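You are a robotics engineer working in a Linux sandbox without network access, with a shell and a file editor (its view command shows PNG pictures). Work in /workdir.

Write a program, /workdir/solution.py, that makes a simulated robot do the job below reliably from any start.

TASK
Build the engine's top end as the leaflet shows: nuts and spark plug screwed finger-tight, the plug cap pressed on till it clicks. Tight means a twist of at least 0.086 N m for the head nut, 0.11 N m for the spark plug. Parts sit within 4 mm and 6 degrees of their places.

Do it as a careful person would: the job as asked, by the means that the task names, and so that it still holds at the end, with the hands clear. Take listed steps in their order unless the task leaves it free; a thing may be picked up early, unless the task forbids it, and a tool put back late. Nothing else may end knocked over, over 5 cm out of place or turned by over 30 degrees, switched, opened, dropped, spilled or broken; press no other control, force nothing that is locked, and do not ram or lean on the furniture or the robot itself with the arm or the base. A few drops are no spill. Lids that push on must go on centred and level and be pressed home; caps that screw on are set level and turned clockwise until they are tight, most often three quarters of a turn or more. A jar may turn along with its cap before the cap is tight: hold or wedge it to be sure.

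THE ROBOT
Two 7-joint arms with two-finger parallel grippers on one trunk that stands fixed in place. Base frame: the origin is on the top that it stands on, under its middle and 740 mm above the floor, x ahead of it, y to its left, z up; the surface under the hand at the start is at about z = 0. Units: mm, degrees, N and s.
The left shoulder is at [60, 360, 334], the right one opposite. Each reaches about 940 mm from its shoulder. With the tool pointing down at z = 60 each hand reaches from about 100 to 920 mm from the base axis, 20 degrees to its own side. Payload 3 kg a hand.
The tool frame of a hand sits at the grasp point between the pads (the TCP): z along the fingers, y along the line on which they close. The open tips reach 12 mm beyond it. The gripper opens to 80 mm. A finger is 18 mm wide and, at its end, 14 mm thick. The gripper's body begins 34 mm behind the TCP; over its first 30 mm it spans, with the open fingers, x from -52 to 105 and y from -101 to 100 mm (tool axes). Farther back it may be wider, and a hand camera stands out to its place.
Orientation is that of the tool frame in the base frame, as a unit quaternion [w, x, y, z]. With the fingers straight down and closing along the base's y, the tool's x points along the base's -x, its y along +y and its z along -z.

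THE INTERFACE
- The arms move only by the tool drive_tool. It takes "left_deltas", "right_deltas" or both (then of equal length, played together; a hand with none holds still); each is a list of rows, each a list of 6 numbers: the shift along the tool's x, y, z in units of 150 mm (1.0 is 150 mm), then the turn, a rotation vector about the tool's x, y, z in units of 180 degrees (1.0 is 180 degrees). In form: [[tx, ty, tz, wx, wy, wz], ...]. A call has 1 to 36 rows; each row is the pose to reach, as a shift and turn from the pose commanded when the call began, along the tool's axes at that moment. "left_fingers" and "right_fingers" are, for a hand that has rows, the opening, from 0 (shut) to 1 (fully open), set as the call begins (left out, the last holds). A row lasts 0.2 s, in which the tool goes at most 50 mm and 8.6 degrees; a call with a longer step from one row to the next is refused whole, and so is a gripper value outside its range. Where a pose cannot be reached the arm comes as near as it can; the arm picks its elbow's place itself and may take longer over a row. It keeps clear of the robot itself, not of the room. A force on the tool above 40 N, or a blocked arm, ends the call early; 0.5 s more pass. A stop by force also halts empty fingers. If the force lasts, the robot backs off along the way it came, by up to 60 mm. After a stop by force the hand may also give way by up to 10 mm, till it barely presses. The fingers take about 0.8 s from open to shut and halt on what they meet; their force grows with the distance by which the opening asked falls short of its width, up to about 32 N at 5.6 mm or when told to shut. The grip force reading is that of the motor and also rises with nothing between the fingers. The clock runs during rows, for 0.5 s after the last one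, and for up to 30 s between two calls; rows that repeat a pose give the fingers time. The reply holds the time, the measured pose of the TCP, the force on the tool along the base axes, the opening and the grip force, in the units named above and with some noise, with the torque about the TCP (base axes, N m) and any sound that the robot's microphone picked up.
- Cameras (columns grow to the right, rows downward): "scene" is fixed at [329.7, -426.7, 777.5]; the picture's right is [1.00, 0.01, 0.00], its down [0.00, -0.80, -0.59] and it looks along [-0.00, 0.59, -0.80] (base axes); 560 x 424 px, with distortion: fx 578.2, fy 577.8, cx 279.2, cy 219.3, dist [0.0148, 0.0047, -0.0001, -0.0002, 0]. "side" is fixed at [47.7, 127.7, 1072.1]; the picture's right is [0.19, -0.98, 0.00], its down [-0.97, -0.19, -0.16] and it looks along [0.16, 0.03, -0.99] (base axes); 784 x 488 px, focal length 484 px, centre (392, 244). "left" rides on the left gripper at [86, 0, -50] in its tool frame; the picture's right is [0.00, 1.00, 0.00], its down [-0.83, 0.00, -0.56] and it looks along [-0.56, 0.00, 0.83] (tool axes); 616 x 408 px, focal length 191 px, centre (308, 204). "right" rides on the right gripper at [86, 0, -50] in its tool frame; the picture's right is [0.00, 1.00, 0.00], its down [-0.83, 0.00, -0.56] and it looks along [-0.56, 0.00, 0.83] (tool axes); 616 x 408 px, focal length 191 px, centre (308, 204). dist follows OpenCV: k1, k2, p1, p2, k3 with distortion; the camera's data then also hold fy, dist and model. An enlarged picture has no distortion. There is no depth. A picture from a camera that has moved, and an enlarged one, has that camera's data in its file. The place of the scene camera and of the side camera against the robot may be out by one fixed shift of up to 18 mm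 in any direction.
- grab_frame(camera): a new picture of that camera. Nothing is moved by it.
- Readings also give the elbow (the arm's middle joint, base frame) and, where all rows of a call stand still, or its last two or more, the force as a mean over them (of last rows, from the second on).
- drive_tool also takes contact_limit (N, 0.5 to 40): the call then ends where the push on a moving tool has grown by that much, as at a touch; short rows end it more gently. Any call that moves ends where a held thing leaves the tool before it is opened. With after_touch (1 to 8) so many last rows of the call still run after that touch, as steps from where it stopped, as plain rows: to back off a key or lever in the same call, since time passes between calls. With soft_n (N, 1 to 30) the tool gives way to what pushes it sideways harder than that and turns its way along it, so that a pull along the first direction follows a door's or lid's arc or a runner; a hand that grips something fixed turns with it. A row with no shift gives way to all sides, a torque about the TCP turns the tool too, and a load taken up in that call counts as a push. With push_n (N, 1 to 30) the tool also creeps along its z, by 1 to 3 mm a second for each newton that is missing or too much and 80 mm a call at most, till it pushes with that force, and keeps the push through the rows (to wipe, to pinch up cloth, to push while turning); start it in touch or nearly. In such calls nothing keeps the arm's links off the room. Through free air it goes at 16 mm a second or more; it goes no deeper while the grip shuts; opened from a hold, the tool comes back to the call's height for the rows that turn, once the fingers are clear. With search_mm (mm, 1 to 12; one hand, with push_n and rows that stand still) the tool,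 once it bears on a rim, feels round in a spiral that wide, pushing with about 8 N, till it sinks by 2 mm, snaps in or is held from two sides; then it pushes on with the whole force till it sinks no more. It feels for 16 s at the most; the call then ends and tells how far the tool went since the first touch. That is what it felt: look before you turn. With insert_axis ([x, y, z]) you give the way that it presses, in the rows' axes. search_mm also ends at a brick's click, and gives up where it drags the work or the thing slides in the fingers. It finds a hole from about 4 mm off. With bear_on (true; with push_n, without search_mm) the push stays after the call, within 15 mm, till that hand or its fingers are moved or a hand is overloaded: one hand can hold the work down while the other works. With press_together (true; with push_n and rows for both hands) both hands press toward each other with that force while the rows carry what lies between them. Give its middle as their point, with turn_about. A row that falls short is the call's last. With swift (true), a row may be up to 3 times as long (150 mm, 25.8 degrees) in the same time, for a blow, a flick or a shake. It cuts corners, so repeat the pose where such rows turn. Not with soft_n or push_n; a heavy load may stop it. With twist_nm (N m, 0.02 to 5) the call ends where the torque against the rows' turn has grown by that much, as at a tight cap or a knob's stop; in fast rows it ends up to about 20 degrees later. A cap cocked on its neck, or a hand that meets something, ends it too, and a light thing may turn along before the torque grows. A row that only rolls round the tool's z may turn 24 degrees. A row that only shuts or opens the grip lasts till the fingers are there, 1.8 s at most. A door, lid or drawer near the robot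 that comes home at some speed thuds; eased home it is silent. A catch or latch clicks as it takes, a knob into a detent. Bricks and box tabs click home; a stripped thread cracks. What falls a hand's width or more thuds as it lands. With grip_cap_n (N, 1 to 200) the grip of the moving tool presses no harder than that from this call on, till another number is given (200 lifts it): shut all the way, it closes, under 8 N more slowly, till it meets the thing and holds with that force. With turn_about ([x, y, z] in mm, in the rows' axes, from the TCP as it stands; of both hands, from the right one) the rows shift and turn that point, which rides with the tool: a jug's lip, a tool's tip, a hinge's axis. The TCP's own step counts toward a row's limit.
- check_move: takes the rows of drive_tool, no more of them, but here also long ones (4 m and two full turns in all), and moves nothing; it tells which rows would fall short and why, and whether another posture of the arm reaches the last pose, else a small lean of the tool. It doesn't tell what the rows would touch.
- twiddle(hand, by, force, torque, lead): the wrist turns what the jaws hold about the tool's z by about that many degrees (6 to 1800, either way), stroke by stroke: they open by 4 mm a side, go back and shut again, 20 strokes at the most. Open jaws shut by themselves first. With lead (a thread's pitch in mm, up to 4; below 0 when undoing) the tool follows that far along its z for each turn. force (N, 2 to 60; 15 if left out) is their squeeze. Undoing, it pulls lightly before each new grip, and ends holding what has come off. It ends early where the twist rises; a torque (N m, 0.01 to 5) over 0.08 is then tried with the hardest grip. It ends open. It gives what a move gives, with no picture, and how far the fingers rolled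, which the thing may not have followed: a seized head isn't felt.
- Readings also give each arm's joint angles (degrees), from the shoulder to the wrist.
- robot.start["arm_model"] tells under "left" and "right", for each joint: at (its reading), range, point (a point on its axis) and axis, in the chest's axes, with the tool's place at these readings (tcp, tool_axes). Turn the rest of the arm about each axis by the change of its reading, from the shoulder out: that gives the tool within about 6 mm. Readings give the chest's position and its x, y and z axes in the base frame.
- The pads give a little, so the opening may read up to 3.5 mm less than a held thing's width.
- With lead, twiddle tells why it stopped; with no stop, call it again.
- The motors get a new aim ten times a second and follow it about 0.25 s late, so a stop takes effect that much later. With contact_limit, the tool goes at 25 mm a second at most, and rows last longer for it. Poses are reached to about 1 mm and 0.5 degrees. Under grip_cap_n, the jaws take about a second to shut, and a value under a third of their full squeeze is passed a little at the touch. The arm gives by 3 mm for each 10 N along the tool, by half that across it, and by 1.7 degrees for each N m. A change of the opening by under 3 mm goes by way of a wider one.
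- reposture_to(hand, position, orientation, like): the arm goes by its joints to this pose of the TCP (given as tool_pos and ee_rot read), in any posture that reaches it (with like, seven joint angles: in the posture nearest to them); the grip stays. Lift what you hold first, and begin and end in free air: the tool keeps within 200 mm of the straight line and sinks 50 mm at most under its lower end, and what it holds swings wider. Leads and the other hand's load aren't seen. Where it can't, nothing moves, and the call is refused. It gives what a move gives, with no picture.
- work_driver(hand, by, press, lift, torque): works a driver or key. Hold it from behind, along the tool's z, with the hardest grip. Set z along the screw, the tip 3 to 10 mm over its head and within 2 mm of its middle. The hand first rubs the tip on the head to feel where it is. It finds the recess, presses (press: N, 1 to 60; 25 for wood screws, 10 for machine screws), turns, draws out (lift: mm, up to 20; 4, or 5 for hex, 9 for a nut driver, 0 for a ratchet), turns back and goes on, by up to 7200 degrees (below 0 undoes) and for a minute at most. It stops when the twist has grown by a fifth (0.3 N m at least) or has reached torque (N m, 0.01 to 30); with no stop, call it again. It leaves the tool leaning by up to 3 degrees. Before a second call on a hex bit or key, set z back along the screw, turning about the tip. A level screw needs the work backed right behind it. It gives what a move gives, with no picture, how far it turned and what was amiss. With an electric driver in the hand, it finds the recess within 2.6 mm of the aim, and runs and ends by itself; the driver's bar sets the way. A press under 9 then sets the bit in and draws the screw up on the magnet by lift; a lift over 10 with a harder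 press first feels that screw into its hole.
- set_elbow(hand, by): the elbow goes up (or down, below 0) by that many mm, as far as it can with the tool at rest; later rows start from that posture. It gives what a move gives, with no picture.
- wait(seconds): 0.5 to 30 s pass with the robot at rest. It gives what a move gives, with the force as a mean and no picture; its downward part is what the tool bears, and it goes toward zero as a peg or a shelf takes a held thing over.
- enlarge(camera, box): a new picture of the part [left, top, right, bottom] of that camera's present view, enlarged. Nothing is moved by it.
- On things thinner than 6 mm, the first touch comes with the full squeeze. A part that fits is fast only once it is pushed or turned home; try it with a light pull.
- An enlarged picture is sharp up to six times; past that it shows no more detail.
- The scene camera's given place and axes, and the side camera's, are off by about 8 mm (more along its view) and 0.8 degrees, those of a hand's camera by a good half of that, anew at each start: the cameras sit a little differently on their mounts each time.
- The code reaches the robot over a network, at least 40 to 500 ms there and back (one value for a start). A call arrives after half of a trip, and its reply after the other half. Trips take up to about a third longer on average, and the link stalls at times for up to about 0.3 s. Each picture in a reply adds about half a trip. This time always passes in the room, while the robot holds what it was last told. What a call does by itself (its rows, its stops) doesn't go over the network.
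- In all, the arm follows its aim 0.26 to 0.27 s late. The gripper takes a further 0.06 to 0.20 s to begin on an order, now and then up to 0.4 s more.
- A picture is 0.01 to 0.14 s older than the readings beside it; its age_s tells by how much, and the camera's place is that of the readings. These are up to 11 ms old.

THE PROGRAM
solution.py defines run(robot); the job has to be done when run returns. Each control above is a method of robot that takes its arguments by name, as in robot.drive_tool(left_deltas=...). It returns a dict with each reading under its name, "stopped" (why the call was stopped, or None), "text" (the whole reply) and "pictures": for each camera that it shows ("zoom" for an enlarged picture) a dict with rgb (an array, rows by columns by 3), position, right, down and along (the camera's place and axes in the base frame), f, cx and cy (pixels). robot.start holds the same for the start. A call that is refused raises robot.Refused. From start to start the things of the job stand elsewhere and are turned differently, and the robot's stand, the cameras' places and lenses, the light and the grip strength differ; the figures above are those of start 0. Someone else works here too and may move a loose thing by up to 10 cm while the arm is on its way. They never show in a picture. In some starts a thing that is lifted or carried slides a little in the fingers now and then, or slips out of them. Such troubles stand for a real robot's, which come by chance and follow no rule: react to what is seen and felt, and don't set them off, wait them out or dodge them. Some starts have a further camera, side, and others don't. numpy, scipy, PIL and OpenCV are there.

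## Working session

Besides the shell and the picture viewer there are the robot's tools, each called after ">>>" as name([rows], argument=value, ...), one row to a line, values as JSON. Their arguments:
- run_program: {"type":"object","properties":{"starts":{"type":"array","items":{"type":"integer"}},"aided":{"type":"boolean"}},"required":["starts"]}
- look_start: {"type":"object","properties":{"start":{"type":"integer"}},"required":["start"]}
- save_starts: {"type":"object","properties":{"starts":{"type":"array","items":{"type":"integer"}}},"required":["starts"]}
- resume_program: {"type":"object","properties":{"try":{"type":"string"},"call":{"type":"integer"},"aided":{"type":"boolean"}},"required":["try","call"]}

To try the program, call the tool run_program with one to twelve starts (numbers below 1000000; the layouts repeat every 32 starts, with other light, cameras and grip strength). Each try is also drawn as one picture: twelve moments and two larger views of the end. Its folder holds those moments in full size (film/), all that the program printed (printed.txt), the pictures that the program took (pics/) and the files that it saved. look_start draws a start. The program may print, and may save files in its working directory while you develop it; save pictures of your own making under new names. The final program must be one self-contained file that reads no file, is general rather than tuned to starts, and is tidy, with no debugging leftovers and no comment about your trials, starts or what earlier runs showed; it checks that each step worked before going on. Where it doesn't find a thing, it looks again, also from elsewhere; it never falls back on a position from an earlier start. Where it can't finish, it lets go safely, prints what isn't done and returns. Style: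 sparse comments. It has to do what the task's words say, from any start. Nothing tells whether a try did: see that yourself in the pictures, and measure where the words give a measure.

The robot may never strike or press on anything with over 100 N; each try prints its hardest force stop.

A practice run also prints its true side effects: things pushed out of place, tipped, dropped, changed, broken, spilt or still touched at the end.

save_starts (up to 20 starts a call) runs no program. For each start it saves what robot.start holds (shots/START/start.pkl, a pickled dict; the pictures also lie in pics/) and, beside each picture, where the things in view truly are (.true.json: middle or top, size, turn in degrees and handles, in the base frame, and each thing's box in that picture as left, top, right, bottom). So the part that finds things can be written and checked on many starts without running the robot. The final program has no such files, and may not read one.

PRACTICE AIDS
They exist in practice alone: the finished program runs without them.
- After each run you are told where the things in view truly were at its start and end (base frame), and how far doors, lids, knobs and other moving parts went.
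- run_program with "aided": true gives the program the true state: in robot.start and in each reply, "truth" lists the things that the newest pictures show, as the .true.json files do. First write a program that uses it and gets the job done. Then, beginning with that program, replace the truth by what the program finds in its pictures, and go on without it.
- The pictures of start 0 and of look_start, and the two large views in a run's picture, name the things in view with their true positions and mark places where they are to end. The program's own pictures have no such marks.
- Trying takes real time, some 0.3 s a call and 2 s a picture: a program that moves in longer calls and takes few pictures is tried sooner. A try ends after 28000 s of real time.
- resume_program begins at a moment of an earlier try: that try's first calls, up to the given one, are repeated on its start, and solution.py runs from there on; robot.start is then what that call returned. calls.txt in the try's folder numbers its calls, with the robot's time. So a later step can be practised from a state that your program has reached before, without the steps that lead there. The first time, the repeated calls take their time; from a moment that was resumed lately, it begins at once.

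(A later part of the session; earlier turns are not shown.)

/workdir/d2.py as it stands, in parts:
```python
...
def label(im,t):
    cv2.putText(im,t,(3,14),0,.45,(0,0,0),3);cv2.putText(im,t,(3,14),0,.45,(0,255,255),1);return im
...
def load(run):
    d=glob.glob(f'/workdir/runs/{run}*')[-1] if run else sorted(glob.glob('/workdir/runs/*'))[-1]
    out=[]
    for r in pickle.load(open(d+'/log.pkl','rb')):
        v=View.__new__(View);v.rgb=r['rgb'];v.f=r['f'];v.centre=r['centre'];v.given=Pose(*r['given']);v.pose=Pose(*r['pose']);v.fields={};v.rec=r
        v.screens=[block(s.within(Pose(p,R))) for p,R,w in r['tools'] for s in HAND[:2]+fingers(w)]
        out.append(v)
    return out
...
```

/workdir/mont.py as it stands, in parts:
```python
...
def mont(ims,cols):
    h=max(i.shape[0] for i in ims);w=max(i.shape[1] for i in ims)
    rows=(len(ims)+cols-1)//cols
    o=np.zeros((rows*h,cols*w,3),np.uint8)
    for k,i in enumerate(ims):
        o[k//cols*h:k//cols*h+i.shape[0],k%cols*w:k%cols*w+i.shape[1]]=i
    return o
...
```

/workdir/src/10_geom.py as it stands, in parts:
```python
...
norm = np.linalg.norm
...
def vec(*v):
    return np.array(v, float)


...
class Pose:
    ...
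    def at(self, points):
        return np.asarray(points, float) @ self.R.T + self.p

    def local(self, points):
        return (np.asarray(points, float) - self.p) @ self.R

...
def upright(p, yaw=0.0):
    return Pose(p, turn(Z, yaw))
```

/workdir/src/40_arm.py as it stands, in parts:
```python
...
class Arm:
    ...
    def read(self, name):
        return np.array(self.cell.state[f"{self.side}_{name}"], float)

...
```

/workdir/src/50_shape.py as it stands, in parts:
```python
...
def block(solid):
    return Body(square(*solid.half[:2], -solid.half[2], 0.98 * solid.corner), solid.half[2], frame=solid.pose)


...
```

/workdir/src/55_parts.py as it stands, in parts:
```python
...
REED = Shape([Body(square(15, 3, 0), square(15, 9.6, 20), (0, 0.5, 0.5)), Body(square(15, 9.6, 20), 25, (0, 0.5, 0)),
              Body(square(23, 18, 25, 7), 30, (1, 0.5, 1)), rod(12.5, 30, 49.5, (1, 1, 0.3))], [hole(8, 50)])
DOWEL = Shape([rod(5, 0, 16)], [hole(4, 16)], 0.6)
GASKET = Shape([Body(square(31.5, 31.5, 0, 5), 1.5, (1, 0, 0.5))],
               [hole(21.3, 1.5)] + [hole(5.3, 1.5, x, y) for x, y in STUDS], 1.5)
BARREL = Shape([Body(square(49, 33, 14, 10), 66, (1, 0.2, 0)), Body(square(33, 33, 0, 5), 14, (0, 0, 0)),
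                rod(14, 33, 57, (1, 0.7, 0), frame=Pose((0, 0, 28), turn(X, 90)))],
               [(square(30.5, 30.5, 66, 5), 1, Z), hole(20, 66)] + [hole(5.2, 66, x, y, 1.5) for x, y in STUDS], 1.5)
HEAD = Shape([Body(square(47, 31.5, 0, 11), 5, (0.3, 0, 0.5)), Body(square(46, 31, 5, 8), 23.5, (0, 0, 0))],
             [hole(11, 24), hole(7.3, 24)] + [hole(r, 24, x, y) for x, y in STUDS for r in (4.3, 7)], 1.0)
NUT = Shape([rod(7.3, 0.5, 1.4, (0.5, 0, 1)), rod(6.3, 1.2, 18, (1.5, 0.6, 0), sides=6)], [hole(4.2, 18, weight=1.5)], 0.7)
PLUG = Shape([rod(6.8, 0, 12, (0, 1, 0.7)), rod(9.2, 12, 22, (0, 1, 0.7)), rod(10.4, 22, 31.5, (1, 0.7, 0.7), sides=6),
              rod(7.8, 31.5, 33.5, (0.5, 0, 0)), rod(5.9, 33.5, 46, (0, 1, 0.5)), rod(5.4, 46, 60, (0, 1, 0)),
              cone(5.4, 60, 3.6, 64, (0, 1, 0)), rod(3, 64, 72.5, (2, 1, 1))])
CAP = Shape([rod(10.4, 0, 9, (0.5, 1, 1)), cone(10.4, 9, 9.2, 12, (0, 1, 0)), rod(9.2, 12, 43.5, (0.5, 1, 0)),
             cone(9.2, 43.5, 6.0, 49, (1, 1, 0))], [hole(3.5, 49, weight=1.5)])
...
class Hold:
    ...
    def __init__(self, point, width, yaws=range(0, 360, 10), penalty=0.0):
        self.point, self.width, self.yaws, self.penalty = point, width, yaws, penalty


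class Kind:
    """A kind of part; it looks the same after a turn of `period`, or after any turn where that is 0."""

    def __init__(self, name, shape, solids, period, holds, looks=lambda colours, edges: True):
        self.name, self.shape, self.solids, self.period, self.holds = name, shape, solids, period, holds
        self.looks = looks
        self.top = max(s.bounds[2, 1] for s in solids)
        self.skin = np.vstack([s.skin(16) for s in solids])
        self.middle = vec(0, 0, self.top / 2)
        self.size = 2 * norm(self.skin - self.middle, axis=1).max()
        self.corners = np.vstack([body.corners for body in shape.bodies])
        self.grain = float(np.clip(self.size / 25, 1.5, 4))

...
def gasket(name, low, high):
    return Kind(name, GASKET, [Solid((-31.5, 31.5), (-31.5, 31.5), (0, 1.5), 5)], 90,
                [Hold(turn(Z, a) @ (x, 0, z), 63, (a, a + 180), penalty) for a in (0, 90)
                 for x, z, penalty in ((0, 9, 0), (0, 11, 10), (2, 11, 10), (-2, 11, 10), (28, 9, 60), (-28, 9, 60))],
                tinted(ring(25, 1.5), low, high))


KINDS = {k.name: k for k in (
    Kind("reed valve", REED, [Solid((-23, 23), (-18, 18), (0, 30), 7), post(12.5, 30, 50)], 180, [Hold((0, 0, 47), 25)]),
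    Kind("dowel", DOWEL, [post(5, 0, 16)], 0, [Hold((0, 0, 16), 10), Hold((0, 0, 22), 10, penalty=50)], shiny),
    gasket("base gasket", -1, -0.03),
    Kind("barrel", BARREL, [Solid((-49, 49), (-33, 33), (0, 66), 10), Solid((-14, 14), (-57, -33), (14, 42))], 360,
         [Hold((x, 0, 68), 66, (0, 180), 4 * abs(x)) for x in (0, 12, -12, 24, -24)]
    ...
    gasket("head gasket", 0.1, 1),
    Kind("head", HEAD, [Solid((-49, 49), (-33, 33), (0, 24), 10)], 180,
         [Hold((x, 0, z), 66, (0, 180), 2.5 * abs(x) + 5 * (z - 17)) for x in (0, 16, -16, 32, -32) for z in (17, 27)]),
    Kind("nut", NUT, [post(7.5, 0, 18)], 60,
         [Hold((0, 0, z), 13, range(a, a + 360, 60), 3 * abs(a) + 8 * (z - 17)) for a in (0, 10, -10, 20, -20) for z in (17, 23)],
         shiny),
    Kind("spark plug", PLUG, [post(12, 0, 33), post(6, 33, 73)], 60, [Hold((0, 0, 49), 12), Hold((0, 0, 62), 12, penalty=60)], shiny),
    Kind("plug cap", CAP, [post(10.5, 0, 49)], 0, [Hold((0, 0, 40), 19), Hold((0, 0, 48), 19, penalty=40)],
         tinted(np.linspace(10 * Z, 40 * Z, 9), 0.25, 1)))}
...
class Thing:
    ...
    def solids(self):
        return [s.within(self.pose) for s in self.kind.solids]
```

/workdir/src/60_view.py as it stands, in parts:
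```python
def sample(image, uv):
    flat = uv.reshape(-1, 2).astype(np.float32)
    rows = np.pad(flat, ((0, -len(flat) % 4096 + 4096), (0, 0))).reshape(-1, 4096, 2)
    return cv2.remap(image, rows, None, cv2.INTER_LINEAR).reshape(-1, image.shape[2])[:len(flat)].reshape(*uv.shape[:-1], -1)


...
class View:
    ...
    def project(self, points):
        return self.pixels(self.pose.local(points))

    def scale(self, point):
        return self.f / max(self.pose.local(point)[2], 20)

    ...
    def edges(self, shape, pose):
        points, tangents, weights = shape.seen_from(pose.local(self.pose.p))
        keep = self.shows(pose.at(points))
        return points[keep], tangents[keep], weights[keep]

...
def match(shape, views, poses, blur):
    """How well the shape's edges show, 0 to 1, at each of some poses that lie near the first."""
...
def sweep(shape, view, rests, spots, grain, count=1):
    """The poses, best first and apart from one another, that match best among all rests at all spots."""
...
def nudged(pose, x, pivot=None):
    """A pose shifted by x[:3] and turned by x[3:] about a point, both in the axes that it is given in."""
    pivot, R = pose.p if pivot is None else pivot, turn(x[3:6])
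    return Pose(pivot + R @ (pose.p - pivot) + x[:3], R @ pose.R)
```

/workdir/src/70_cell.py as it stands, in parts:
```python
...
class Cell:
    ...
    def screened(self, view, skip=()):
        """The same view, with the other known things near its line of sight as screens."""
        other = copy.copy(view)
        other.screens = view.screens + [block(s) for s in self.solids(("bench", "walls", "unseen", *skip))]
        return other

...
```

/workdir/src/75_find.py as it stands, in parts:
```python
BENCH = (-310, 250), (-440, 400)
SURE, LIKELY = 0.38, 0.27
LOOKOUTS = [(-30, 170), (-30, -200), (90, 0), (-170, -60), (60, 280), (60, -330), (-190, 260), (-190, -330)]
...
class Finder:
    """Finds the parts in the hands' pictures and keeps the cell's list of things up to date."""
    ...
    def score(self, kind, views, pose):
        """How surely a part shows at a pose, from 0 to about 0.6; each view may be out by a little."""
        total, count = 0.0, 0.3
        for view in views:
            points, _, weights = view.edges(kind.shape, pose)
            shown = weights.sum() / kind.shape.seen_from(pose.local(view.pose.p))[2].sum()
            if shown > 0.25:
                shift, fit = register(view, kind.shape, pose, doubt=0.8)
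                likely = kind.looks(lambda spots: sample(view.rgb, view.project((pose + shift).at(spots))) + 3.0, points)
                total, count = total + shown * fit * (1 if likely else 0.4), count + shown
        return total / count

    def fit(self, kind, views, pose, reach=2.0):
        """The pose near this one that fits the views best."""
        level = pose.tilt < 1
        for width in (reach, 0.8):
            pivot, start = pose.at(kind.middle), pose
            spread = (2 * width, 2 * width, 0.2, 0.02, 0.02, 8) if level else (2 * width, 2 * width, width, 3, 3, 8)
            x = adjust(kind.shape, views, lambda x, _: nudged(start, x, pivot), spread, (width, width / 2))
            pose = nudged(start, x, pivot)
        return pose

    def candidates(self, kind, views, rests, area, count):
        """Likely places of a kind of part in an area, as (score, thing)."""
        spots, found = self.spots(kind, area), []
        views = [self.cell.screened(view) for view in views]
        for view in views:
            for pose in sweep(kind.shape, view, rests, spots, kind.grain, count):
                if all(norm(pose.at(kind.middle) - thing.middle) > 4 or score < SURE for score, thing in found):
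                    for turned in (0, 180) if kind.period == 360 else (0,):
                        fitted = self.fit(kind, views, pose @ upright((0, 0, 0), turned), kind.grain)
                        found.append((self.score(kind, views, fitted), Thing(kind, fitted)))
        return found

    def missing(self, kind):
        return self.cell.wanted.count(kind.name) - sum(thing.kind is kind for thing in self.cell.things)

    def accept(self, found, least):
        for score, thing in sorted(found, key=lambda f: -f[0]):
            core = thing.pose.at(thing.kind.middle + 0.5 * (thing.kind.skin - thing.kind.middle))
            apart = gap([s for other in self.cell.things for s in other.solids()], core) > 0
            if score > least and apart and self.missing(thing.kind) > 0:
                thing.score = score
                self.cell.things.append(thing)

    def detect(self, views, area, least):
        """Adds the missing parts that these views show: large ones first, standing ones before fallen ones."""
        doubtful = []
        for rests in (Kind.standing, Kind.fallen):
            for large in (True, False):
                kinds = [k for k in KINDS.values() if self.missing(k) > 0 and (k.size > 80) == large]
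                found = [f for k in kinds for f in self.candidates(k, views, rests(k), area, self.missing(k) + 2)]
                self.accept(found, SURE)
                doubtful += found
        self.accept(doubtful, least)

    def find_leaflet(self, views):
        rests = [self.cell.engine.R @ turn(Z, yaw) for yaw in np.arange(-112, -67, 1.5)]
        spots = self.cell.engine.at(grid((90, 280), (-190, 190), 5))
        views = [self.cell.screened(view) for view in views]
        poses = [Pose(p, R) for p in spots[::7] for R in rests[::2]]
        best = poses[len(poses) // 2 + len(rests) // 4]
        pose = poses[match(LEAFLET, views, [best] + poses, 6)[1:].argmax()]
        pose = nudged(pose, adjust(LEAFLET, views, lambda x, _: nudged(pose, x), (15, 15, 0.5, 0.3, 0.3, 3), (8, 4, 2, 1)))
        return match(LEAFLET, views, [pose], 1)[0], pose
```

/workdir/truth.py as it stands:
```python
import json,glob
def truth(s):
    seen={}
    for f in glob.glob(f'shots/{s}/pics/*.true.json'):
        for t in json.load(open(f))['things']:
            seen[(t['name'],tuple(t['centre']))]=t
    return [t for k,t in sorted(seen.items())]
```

View /workdir/v/a.png

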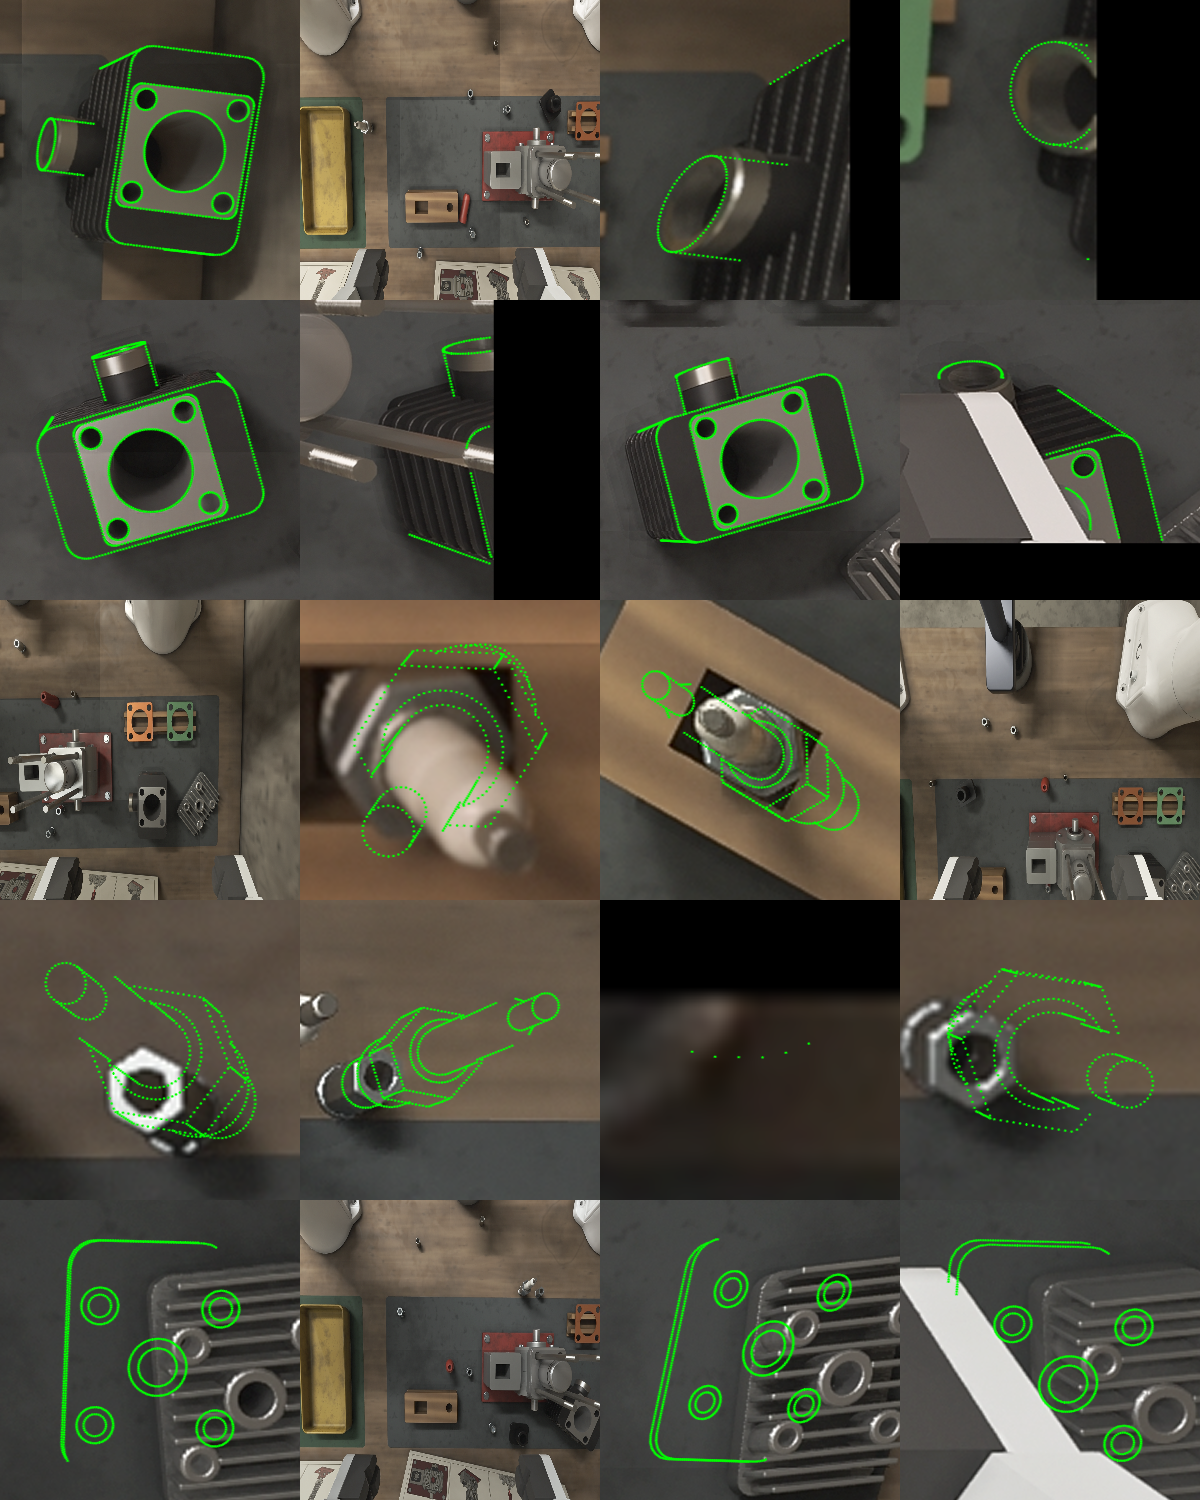

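```bash
cd /workdir; python3 - <<'E'
p='/workdir/d2.py';s=open(p).read()
s=s.replace("d=glob.glob(f'/workdir/runs/{run}*')[-1] if run","d=sorted(glob.glob(f'/workdir/runs/{run}*'))[0] if run")
open(p,'w').write(s)
p='/workdir/src/70_cell.py';s=open(p).read()
s=s.replace('''other.screens = view.screens + [block(s) for s in self.solids(("bench", "walls", "unseen", *skip))]''','''other.screens = view.screens + [block(s) for s in self.solids(("bench", "walls", "unseen", "holder", *skip))]''')
open(p,'w').write(s)
p='/workdir/src/75_find.py';s=open(p).read()
s=s.replace("SURE, LIKELY = 0.38, 0.27","SURE, LIKELY = 0.75, 0.55")
s=s.replace("from 0 to about 0.6;","from 0 to about 1;").replace("return total / count","return total / count / kind.usual")
s=s.replace('''            pose = nudged(start, x, pivot)
        return pose
''','''            pose = nudged(start, x, pivot)
        if kind.period < 360:
            return pose
        return max((pose, pose @ upright((0, 0, 0), 180)), key=lambda p: sum(
            (match(kind.shape, [v], [p], 0.8)[0] - 0.15) * v.edges(kind.shape, p)[2].sum() for v in views))
''')
a=s.index("    def candidates(");b=s.index("    def missing(")
s=s[:a]+'''    def candidates(self, kind, views, rests, area):
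        """Likely places of a kind of part in an area, as (score, thing)."""
        spots, found = self.spots(kind, area), []
        views = [self.cell.screened(view) for view in views]
        for view in views:
            for pose in sweep(kind.shape, view, rests, spots, kind.grain, self.missing(kind) + 2):
                if all(norm(pose.at(kind.middle) - thing.middle) > 2 * kind.grain + 3 or score < SURE for score, thing in found):
                    pose = self.fit(kind, views, pose, kind.grain)
                    found.append((self.score(kind, views, pose), Thing(kind, pose)))
            if sum(score > 0.9 for score, _ in found) >= self.missing(kind):
                break
        return found

'''+s[b:]
a=s.index("        doubtful = []");b=s.index("    def find_leaflet(")
s=s[:a]+'''        doubtful = []
        for rests, large in ((Kind.standing, True), (Kind.standing, False), (Kind.fallen, False), (Kind.fallen, True)):
            kinds = [k for k in KINDS.values() if self.missing(k) > 0 and (k.size > 80) == large]
            doubtful += [f for k in kinds for f in self.candidates(k, views, rests(k), area)]
            self.accept(doubtful, SURE if rests is Kind.standing else least)

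'''+s[b:]
open(p,'w').write(s)
p='/workdir/src/55_parts.py';s=open(p).read()
s=s.replace("def __init__(self, name, shape, solids, period, holds, looks","def __init__(self, name, shape, usual, solids, period, holds, looks")
s=s.replace("self.looks = looks","self.usual, self.looks = usual, looks")
for a,b in (("name, GASKET,",.62),('"reed valve", REED,',.47),('"dowel", DOWEL,',.46),('"barrel", BARREL,',.56),('"head", HEAD,',.39),('"nut", NUT,',.5),('"spark plug", PLUG,',.36),('"plug cap", CAP,',.5)):
    s=s.replace(f"Kind({a}",f"Kind({a} {b},")
s=s.replace('''"""A kind of part; it looks the same after a turn of `period`, or after any turn where that is 0."""''','''"""A kind of part. Its edges match by about `usual`; it is the same after a turn of `period` (0: any turn)."""''')
open(p,'w').write(s)
E
export OMP_NUM_THREADS=1 OPENBLAS_NUM_THREADS=1; (python3 t4.py 0 9 > /tmp/a & python3 t4.py 1 9 > /tmp/b; wait); cat /tmp/a /tmp/b
```

```text
Still running in the background as job /tmp/bash_jobs.1000/dc78d32e971d (pid 1813).
```

```bash
cat /tmp/a /tmp/b
```

```text
019_start14 leaflet 0.82 [-8.33  2.66 -1.37] -0.2 1s
   base g 1.08(0.9,-0) head 0.99(1.1,0) head g 0.96(0.8,-0) barrel 0.83(0.9,0) reed v 1.07(1.1,-0) nut 1.07(1.1,0) dowel 1.06(0.8) nut 1.02(1.3,-1) nut 1.01(1.0,-1) dowel 1.00(0.7) nut 0.95(1.5,-0) spark  0.83(0.9,4) plug c 0.79(3.7,t90/90) [] 99s
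019_start9 leaflet 0.74 [ 0.11  2.12 -0.12] -0.5 1s
   base g 1.07(1.8,0) head g 0.99(1.7,0) barrel 0.98(1.8,0) head 0.91(1.5,-0) plug c 1.16(2.5) spark  1.08(0.7,-1) dowel 1.08(1.8) nut 1.05(2.0,1) nut 1.04(1.8,-1) nut 1.03(2.3,1) dowel 0.99(1.2) reed v 0.98(1.4,-1) ['nut'] 80s
020_start10 leaflet 0.65 [-8.55  0.89 -1.54] 0.1 1s
   base g 1.09(1.7,0) barrel 1.07(1.1,-0) head 1.00(1.7,0) head g 0.99(1.5,0) reed v 1.11(1.3,0) nut 1.01(1.3,1) dowel 1.01(1.0) nut 0.98(1.2,-2) dowel 0.95(0.7) nut 0.93(1.6,-1) spark  0.91(1.4,-0) nut 0.85(1.1,-2) plug c 0.72(0.9) [] 90s
020_start13 leaflet 0.63 [-8.54  2.52 -0.43] -0.6 1s
   base g 1.06(0.9,0) barrel 1.02(1.1,0) head 0.98(1.2,0) head g 0.97(0.9,-0) nut 1.03(1.2,1) nut 1.02(1.4,-0) nut 0.98(1.0,-1) plug c 0.96(1.2) nut 0.94(1.2,-0) reed v 0.92(0.8,0) dowel 0.89(0.6) dowel 0.89(1.2) spark  0.87(1.0,1) [] 35s
020_start19 leaflet 0.75 [0.58 0.65 0.89] 0.1 1s
   head 1.26(1.3,-0) base g 1.01(0.8,-0) barrel 0.97(0.7,0) head g 0.96(0.8,0) nut 1.06(1.6,-0) plug c 0.98(1.3) nut 0.97(1.5,1) nut 0.97(1.0,-1) reed v 0.95(1.0,-0) spark  0.90(1.1,1) dowel 0.90(0.6) nut 0.90(1.2,-1) dowel 0.85**[[-287. -111.    8.]]** [] 63s
020_start27 leaflet 0.70 [-1.19  2.92 -1.18] 0.4 1s
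   base g 1.07(0.5,0) head 0.98(1.1,0) head g 0.98(0.2,0) barrel 0.92(0.7,0) reed v 1.00(1.7,0) nut 0.97(2.9,-3) dowel 0.97(0.2) nut 0.96(1.1,-1) nut 0.96(3.2,3) nut 0.95(1.4,-0) dowel 0.88(2.6) spark  0.96**[ plug[-88.  65.  12.]]** plug c 0.76**[g cap[-214. -315.   29.]]** [] 91s
020_start31 leaflet 0.67 [-9.06  2.04 -1.86] -0.4 1s
   barrel 1.08(1.4,0) base g 1.07(1.4,0) head 1.02(1.2,0) head g 0.92(1.4,0) spark  1.06(1.6,2) nut 1.04(1.8,-0) nut 1.01(1.3,-0) plug c 0.95(1.8) nut 0.95(1.4,1) nut 0.94(1.8,1) dowel 0.92(1.6) reed v 0.86(1.3,-0) dowel 0.74**[[  61. -261.   47.]]** [] 58s
020_start61 leaflet 0.68 [-8.61  2.64  0.62] 0.1 1s
   head 1.27(1.6,0) base g 1.00(1.4,0) barrel 0.98(1.6,0) head g 0.96(1.4,0) plug c 1.11(2.0) nut 0.99(1.8,-0) nut 0.99(1.8,1) dowel 0.89(1.6) nut 0.89(1.7,-1) reed v 0.87(1.7,1) nut 0.85(1.6,0) dowel 0.60**[[-288. -112.    8.]]** ['spark plug'] 119s
019_start4 leaflet 0.66 [-1.36  2.56 -1.84] -0.2 1s
   base g 1.06(0.9,-0) barrel 1.01(1.3,-0) head g 0.99(0.5,-0) head 0.97(1.7,-0) plug c 1.18(1.2) nut 1.01(1.4,1) nut 0.99(1.3,4) nut 0.99(1.4,-1) dowel 0.99(1.5) nut 0.96(2.5,0) dowel 0.93(0.6) reed v 0.88(1.0,-1) ['spark plug'] 64s
020_start1 leaflet 0.71 [0.74 1.65 0.91] -0.3 1s
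   base g 1.08(1.0,-0) barrel 1.06(1.0,-0) head 0.99(1.2,-90) head g 0.95(0.6,-0) reed v 1.06(1.4,-1) nut 1.04(1.1,0) plug c 1.00(1.7) nut 0.95(1.0,1) nut 0.92(1.5,-0) dowel 0.90(1.4) spark  0.89(1.2,1) nut 0.84(2.2,2) dowel 0.80(0.9) [] 34s
020_start11 leaflet 0.73 [-0.16  1.37  2.28] -0.4 1s
   base g 1.04(1.0,-0) barrel 1.02(1.0,0) head 0.96(2.0,0) head g 0.91(1.0,-0) plug c 1.21(1.3) spark  1.07(0.7,1) nut 1.06(1.4,-1) nut 1.04(1.6,1) reed v 1.01(1.3,1) nut 0.97(1.6,-1) nut 0.96(1.1,-0) dowel 0.94(0.4) dowel 0.94(1.3) [] 31s
020_start16 leaflet 0.59 [-6.71  2.26  0.1 ] -0.3 1s
   base g 1.07(1.0,0) head g 0.96(0.9,-0) barrel 0.92(1.1,0) plug c 1.19(0.7) nut 1.08(0.7,-1) reed v 1.07(0.9,0) nut 1.01(1.0,0) nut 1.01(1.0,-0) dowel 1.00(0.3) nut 0.97(0.8,1) spark  0.91(0.6,2) dowel 0.83**[[  68. -273.    9.]]** head 0.69(0.7,0) [] 59s
020_start22 leaflet 0.67 [-2.05  1.78 -1.41] 0.3 0s
   head 1.12(0.9,0) base g 1.04(1.1,-0) barrel 0.98(1.3,-1) head g 0.94(1.1,-0) nut 1.02(1.8,-2) nut 1.01(1.6,0) nut 0.97(2.2,-1) reed v 0.97(1.7,-0) spark  0.95(1.0,1) plug c 0.94(2.0) dowel 0.91(1.1) nut 0.90(2.6,-2) dowel 0.84(1.0) [] 32s
020_start28 leaflet 0.68 [0.83 2.45 2.41] 0.5 1s
   base g 1.05(0.7,0) head 1.01(0.7,-0) barrel 0.98(0.4,1) head g 0.94(0.6,0) plug c 1.09(1.8) reed v 1.08(1.0,1) nut 1.00(1.7,-1) nut 0.99(0.7,-2) nut 0.89(1.1,1) spark  0.87(1.4,-1) nut 0.87(1.0,2) dowel 0.81(1.1) dowel 0.65**[[  55. -261.   45.]]** [] 74s
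020_start5 leaflet 0.66 [0.57 1.94 1.74] -0.1 1s
   base g 1.08(1.5,0) barrel 1.01(1.0,0) head g 0.97(1.4,0) head 0.87(1.9,-0) plug c 1.12(1.5) reed v 1.07(1.3,0) dowel 1.05(1.3) nut 1.01(1.3,2) nut 0.93(2.0,1) nut 0.93(1.2,-1) nut 0.88(1.7,1) dowel 0.87(0.9) ['spark plug'] 78s
```

```bash
cd /workdir; cat > t5.py <<'E'
from t4 import *
rows=[]
def crop(v,m,r):
    if not ((v.project(m)>0)&(v.project(m)<v.rgb.shape[1::-1])).all(): return np.zeros((130,130,3),'u1')
    u=v.project(m);h=r*v.scale(m);sc=65/h
    im=cv2.warpAffine(v.rgb[...,::-1].copy(),np.array([[sc,0,65-u[0]*sc],[0,sc,65-u[1]*sc]]),(130,130),flags=cv2.INTER_CUBIC)
    return (255*(im/255.)**.7).astype('u1')
for run,P,r in (('019_start9',(470,-249,9),25),('020_start19',(33,444,8),25),('020_start19',(396,152,8),25),('020_start19',(416,524,8),25),('020_start27',(231,222,10),50),('020_start27',(105,-166,25),40),
   ('020_start31',(416,65,8),25),('020_start31',(283,1,8),25),('020_start61',(282,278,36),50),('020_start61',(59,219,8),25),('020_start16',(88,228,8),25),('020_start16',(388,82,9),25),('020_start16',(35,563,12),70),('020_start28',(382,-196,8),25),('020_start5',(460,139,10),50),('020_start1',(356,420,12),70),('020_start10',(347,-71,25),40),('019_start4',(385,-108,40),40)):
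  V=[v for v in load(run) if 'engine' in v.rec]
  rows.append(label(np.hstack([crop(v,vec(*P),r) for v in V]),run[4:]+str(P)))
cv2.imwrite('v/a.png',mont(rows,3))
E
python3 t5.py
```

```text
(no output)
```

View /workdir/v/a.png

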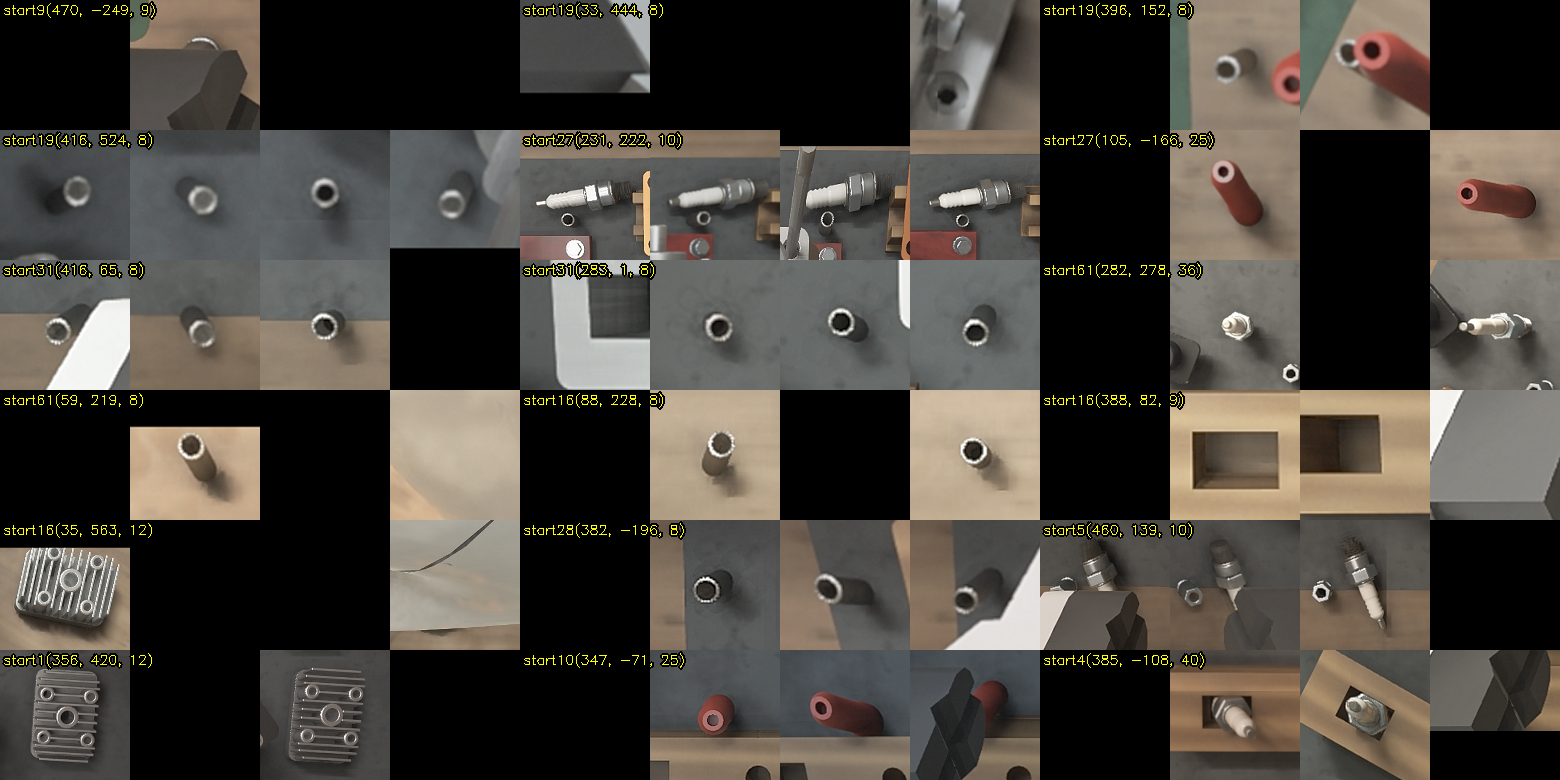

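```bash
cd /workdir; cat > t5.py <<'E'
from t4 import *
from dev import *
ims=[]
for run in ('012','017','010'):
  for v in load(run):
    for n,p,R in v.rec['items']:
        if n=='head' and v.rec['tag'].startswith('pick'):
            P=Pose(p,R);s=.15
            A,B=np.meshgrid(np.arange(-55,55,s),np.arange(38,-38,-s))
            im=sample(v.rgb,v.project(P.at(np.stack([A,B,0*A+24],-1))))[...,::-1].copy();im=(255*(im/255.)**.7).astype('u1')
            for a in range(-50,51,5): cv2.putText(im,str(a),(int((a+55)/s),10),0,.35,(0,255,255));im[:,int((a+55)/s)][::6]=(0,255,255)
            for a in range(-35,36,5): cv2.putText(im,str(a),(0,int((38-a)/s)),0,.35,(0,255,255));im[int((38-a)/s),::6]=(0,255,255)
            ims.append(im);print(run,P.local(v.pose.p))
v=[v for v in load('019_start4') if 'engine' in v.rec][0];P=upright((385,449,0),138);k=KINDS['head'];P=Finder(None).fit(k,[v],P)
A,B=np.meshgrid(np.arange(-55,55,.15),np.arange(38,-38,-.15));ims.append(sample(v.rgb,v.project(P.at(np.stack([A,B,0*A+24],-1))))[...,::-1].copy())
cv2.imwrite('v/a.png',mont(ims[-2:],2))
E
python3 t5.py
```

```text
012 [-86.79  -0.21 137.91]
```

View /workdir/v/a.png

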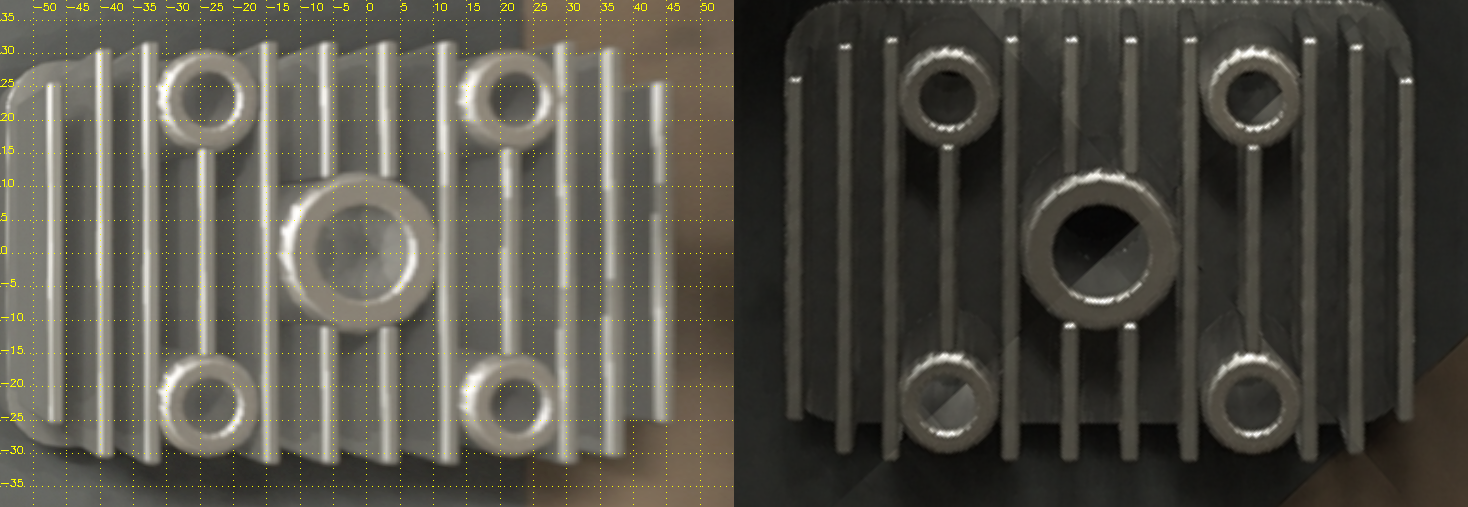

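```bash
cd /workdir && ls && wc -l src/*.py && cat src/10_geom.py src/20_kin.py
```

```text
build.py
c1.py
collect.py
d2.py
dbg.py
dev.py
lib0.py
mont.py
p2.py
pics
probe.py
runs
shots
solution.py
src
start0
t.py
t2.py
t3.py
t4.py
t5.py
t_kin.py
truth.py
v
   86 src/10_geom.py
   81 src/20_kin.py
   70 src/30_room.py
  183 src/40_arm.py
   90 src/50_shape.py
  130 src/55_parts.py
  183 src/60_view.py
  169 src/70_cell.py
  157 src/75_find.py
   78 src/80_grip.py
 1227 total
"""Builds the top end of a two-stroke engine in the order of its leaflet. Units: mm, degrees, N."""
import copy
import itertools

import cv2
import numpy as np
from scipy import ndimage
from scipy.optimize import least_squares
from scipy.spatial import ConvexHull
from scipy.spatial.transform import Rotation

X, Y, Z = np.eye(3)
DOWN = np.diag([-1.0, 1.0, -1.0])
norm = np.linalg.norm


class Failed(Exception):
    """A step did not work."""


def vec(*v):
    return np.array(v, float)


def unit(v):
    return v / np.maximum(norm(v, axis=-1, keepdims=True), 1e-9)


def dot(a, b):
    return np.einsum("...i,...i", a, b)


def turn(axis, degrees=1.0):
    return Rotation.from_rotvec(np.multiply.outer(degrees, axis), degrees=True).as_matrix()


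def rotvec(R):
    return Rotation.from_matrix(R).as_rotvec(degrees=True)


def aligning(a, b):
    """The least turn that takes one direction to another."""
    axis = np.cross(a, b)
    return turn(unit(axis) if norm(axis) > 1e-6 else X, np.degrees(np.arctan2(norm(axis), a @ b)))


def wrap(angle, period=360.0):
    return (angle + period / 2) % period - period / 2


class Pose:
    def __init__(self, p=(0, 0, 0), R=np.eye(3)):
        self.p, self.R = np.array(p, float), np.array(R, float)

    def __matmul__(self, other):
        return Pose(self.at(other.p), self.R @ other.R)

    def __add__(self, shift):
        return Pose(self.p + shift, self.R)

    def at(self, points):
        return np.asarray(points, float) @ self.R.T + self.p

    def local(self, points):
        return (np.asarray(points, float) - self.p) @ self.R

    @property
    def inv(self):
        return Pose(-self.p @ self.R, self.R.T)

    @property
    def yaw(self):
        return np.degrees(np.arctan2(self.R[1, 0] - self.R[0, 1], self.R[0, 0] + self.R[1, 1]))

    @property
    def tilt(self):
        return np.degrees(np.arccos(np.clip(self.R[2, 2], -1, 1)))

    def toward(self, other, share):
        return Pose(self.p + share * (other.p - self.p), self.R @ turn(rotvec(self.R.T @ other.R), share))


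def upright(p, yaw=0.0):
    return Pose(p, turn(Z, yaw))


class Chain:
    """Kinematics of one seven-joint arm, from the model that the robot gives."""

    def __init__(self, model, chest):
        self.zero, self.limits = np.array(model["at"]), np.array(model["range"])
        self.points, self.axes = chest.at(model["point"]), unit(np.array(model["axis"]) @ chest.R.T)
        self.home = chest @ Pose(model["tcp"], Rotation.from_matrix(np.array(model["tool_axes"]).T).as_matrix())
        shoulder, _, upper, elbow, wrist, _, flange = self.points
        a = self.axes
        fore = a[4] * np.sign(dot(a[4], elbow - wrist))
        tool, plate = self.home.R[:, 2], a[5] * np.sign(a[0, 2])
        balls = [(1, shoulder + k * a[1], 66) for k in (-62, 0, 62)]
        balls += [(2, shoulder + k * (upper - shoulder), 64) for k in (0.35, 0.55, 0.75)]
        balls += [(3, elbow + k * a[3], 62) for k in (-66, 0, 66)]
        balls += [(4, wrist + k * fore, 58) for k in (330, 280, 225)]
        balls += [(4, wrist + k * fore + s * plate, r)
                  for k, s, r in ((170, 50, 48), (115, 75, 40), (60, 82, 42), (0, 82, 50))]
        balls += [(5, wrist, 54), (5, flange - 107 * tool, 52), (5, flange - 140 * tool, 50), (5, flange - 60 * tool, 50)]
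        balls += [(6, flange - 20 * tool, 50)]
        self.link = np.array([b[0] for b in balls])
        self.centres = np.array([b[1] for b in balls])
        self.radii = np.array([b[2] for b in balls], float)

    def frames(self, q):
        q = np.atleast_2d(q)
        R, t, out = np.eye(3), np.zeros(3), []
        for k in range(7):
            step = turn(self.axes[k], q[:, k] - self.zero[k])
            t = t + (R @ (self.points[k] - step @ self.points[k])[..., None])[..., 0]
            R = R @ step
            out.append((R, t))
        return np.stack([R for R, _ in out], 1), np.stack([t for _, t in out], 1)

    def tool(self, q):
        R, t = self.frames(q)
        return [Pose(b, a) @ self.home for a, b in zip(R[:, 6], t[:, 6])]

    def balls(self, q):
        R, t = self.frames(q)
        return np.einsum("nkij,kj->nki", R[:, self.link], self.centres) + t[:, self.link]

    @staticmethod
    def _angle(axis, u, v):
        return np.degrees(np.arctan2(np.cross(u, v) @ axis, dot(u, v) - (u @ axis) * (v @ axis)))

    def _two_angles(self, a, b, u, v, side):
        """The turns about the square axes b, then a, that take u to v."""
        u, v = np.broadcast_arrays(unit(u), unit(v))
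        with np.errstate(invalid="ignore"):
            mid = np.outer(v @ a, a) + np.outer(u @ b, b)
            mid += np.outer(side * np.sqrt(1 - dot(mid, mid)), np.cross(a, b))
        return self._angle(a, mid, v), self._angle(b, u, mid)

    def postures(self, pose, rolls=None, margin=4.0):
        """All joint angles that reach a pose, for a range of angles of the last joint."""
        a, zero = self.axes, self.zero
        shoulder, elbow, wrist = self.points[[0, 3, 4]]
        if rolls is None:
            rolls = np.arange(self.limits[6, 0] + margin + 1, self.limits[6, 1] - margin, 4.0)
        q7, s5, s1 = [g.ravel() for g in np.meshgrid(rolls, (-1, 1), (-1, 1))]
        goal, back = pose @ self.home.inv, turn(a[6], zero[6] - q7)
        R = goal.R @ back
        t = goal.at(self.points[6] - back @ self.points[6])
        span = norm(R @ wrist + t - shoulder, axis=1)
        u, v = wrist - elbow, shoulder - elbow
        with np.errstate(invalid="ignore"):
            bend = np.degrees(np.arccos((u @ u + v @ v - span ** 2) / (2 * norm(u) * norm(v))))
        straight = self._angle(a[3], u, v)
        d4 = straight - np.sign(straight) * bend
        R4 = turn(a[3], np.nan_to_num(d4))
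        seen = np.einsum("nji,nj->ni", R, shoulder - t) - wrist
        d5, d6 = self._two_angles(a[4], a[5], seen, v @ R4 + elbow - wrist, s5)
        R3 = R @ (R4 @ turn(a[4], np.nan_to_num(d5)) @ turn(a[5], np.nan_to_num(d6))).transpose(0, 2, 1)
        d1, d2 = self._two_angles(a[0], a[1], a[2], R3 @ a[2], s1)
        rest = (turn(a[0], np.nan_to_num(d1)) @ turn(a[1], np.nan_to_num(d2))).transpose(0, 2, 1) @ R3
        d3 = self._angle(a[2], a[3], rest @ a[3])
        middle = self.limits.mean(1)
        q = middle + wrap(np.c_[d1, d2, d3, d4, d5, d6, q7 - zero[6]] + zero - middle)
        return q[(q > self.limits[:, 0] + margin).all(1) & (q < self.limits[:, 1] - margin).all(1)]
```

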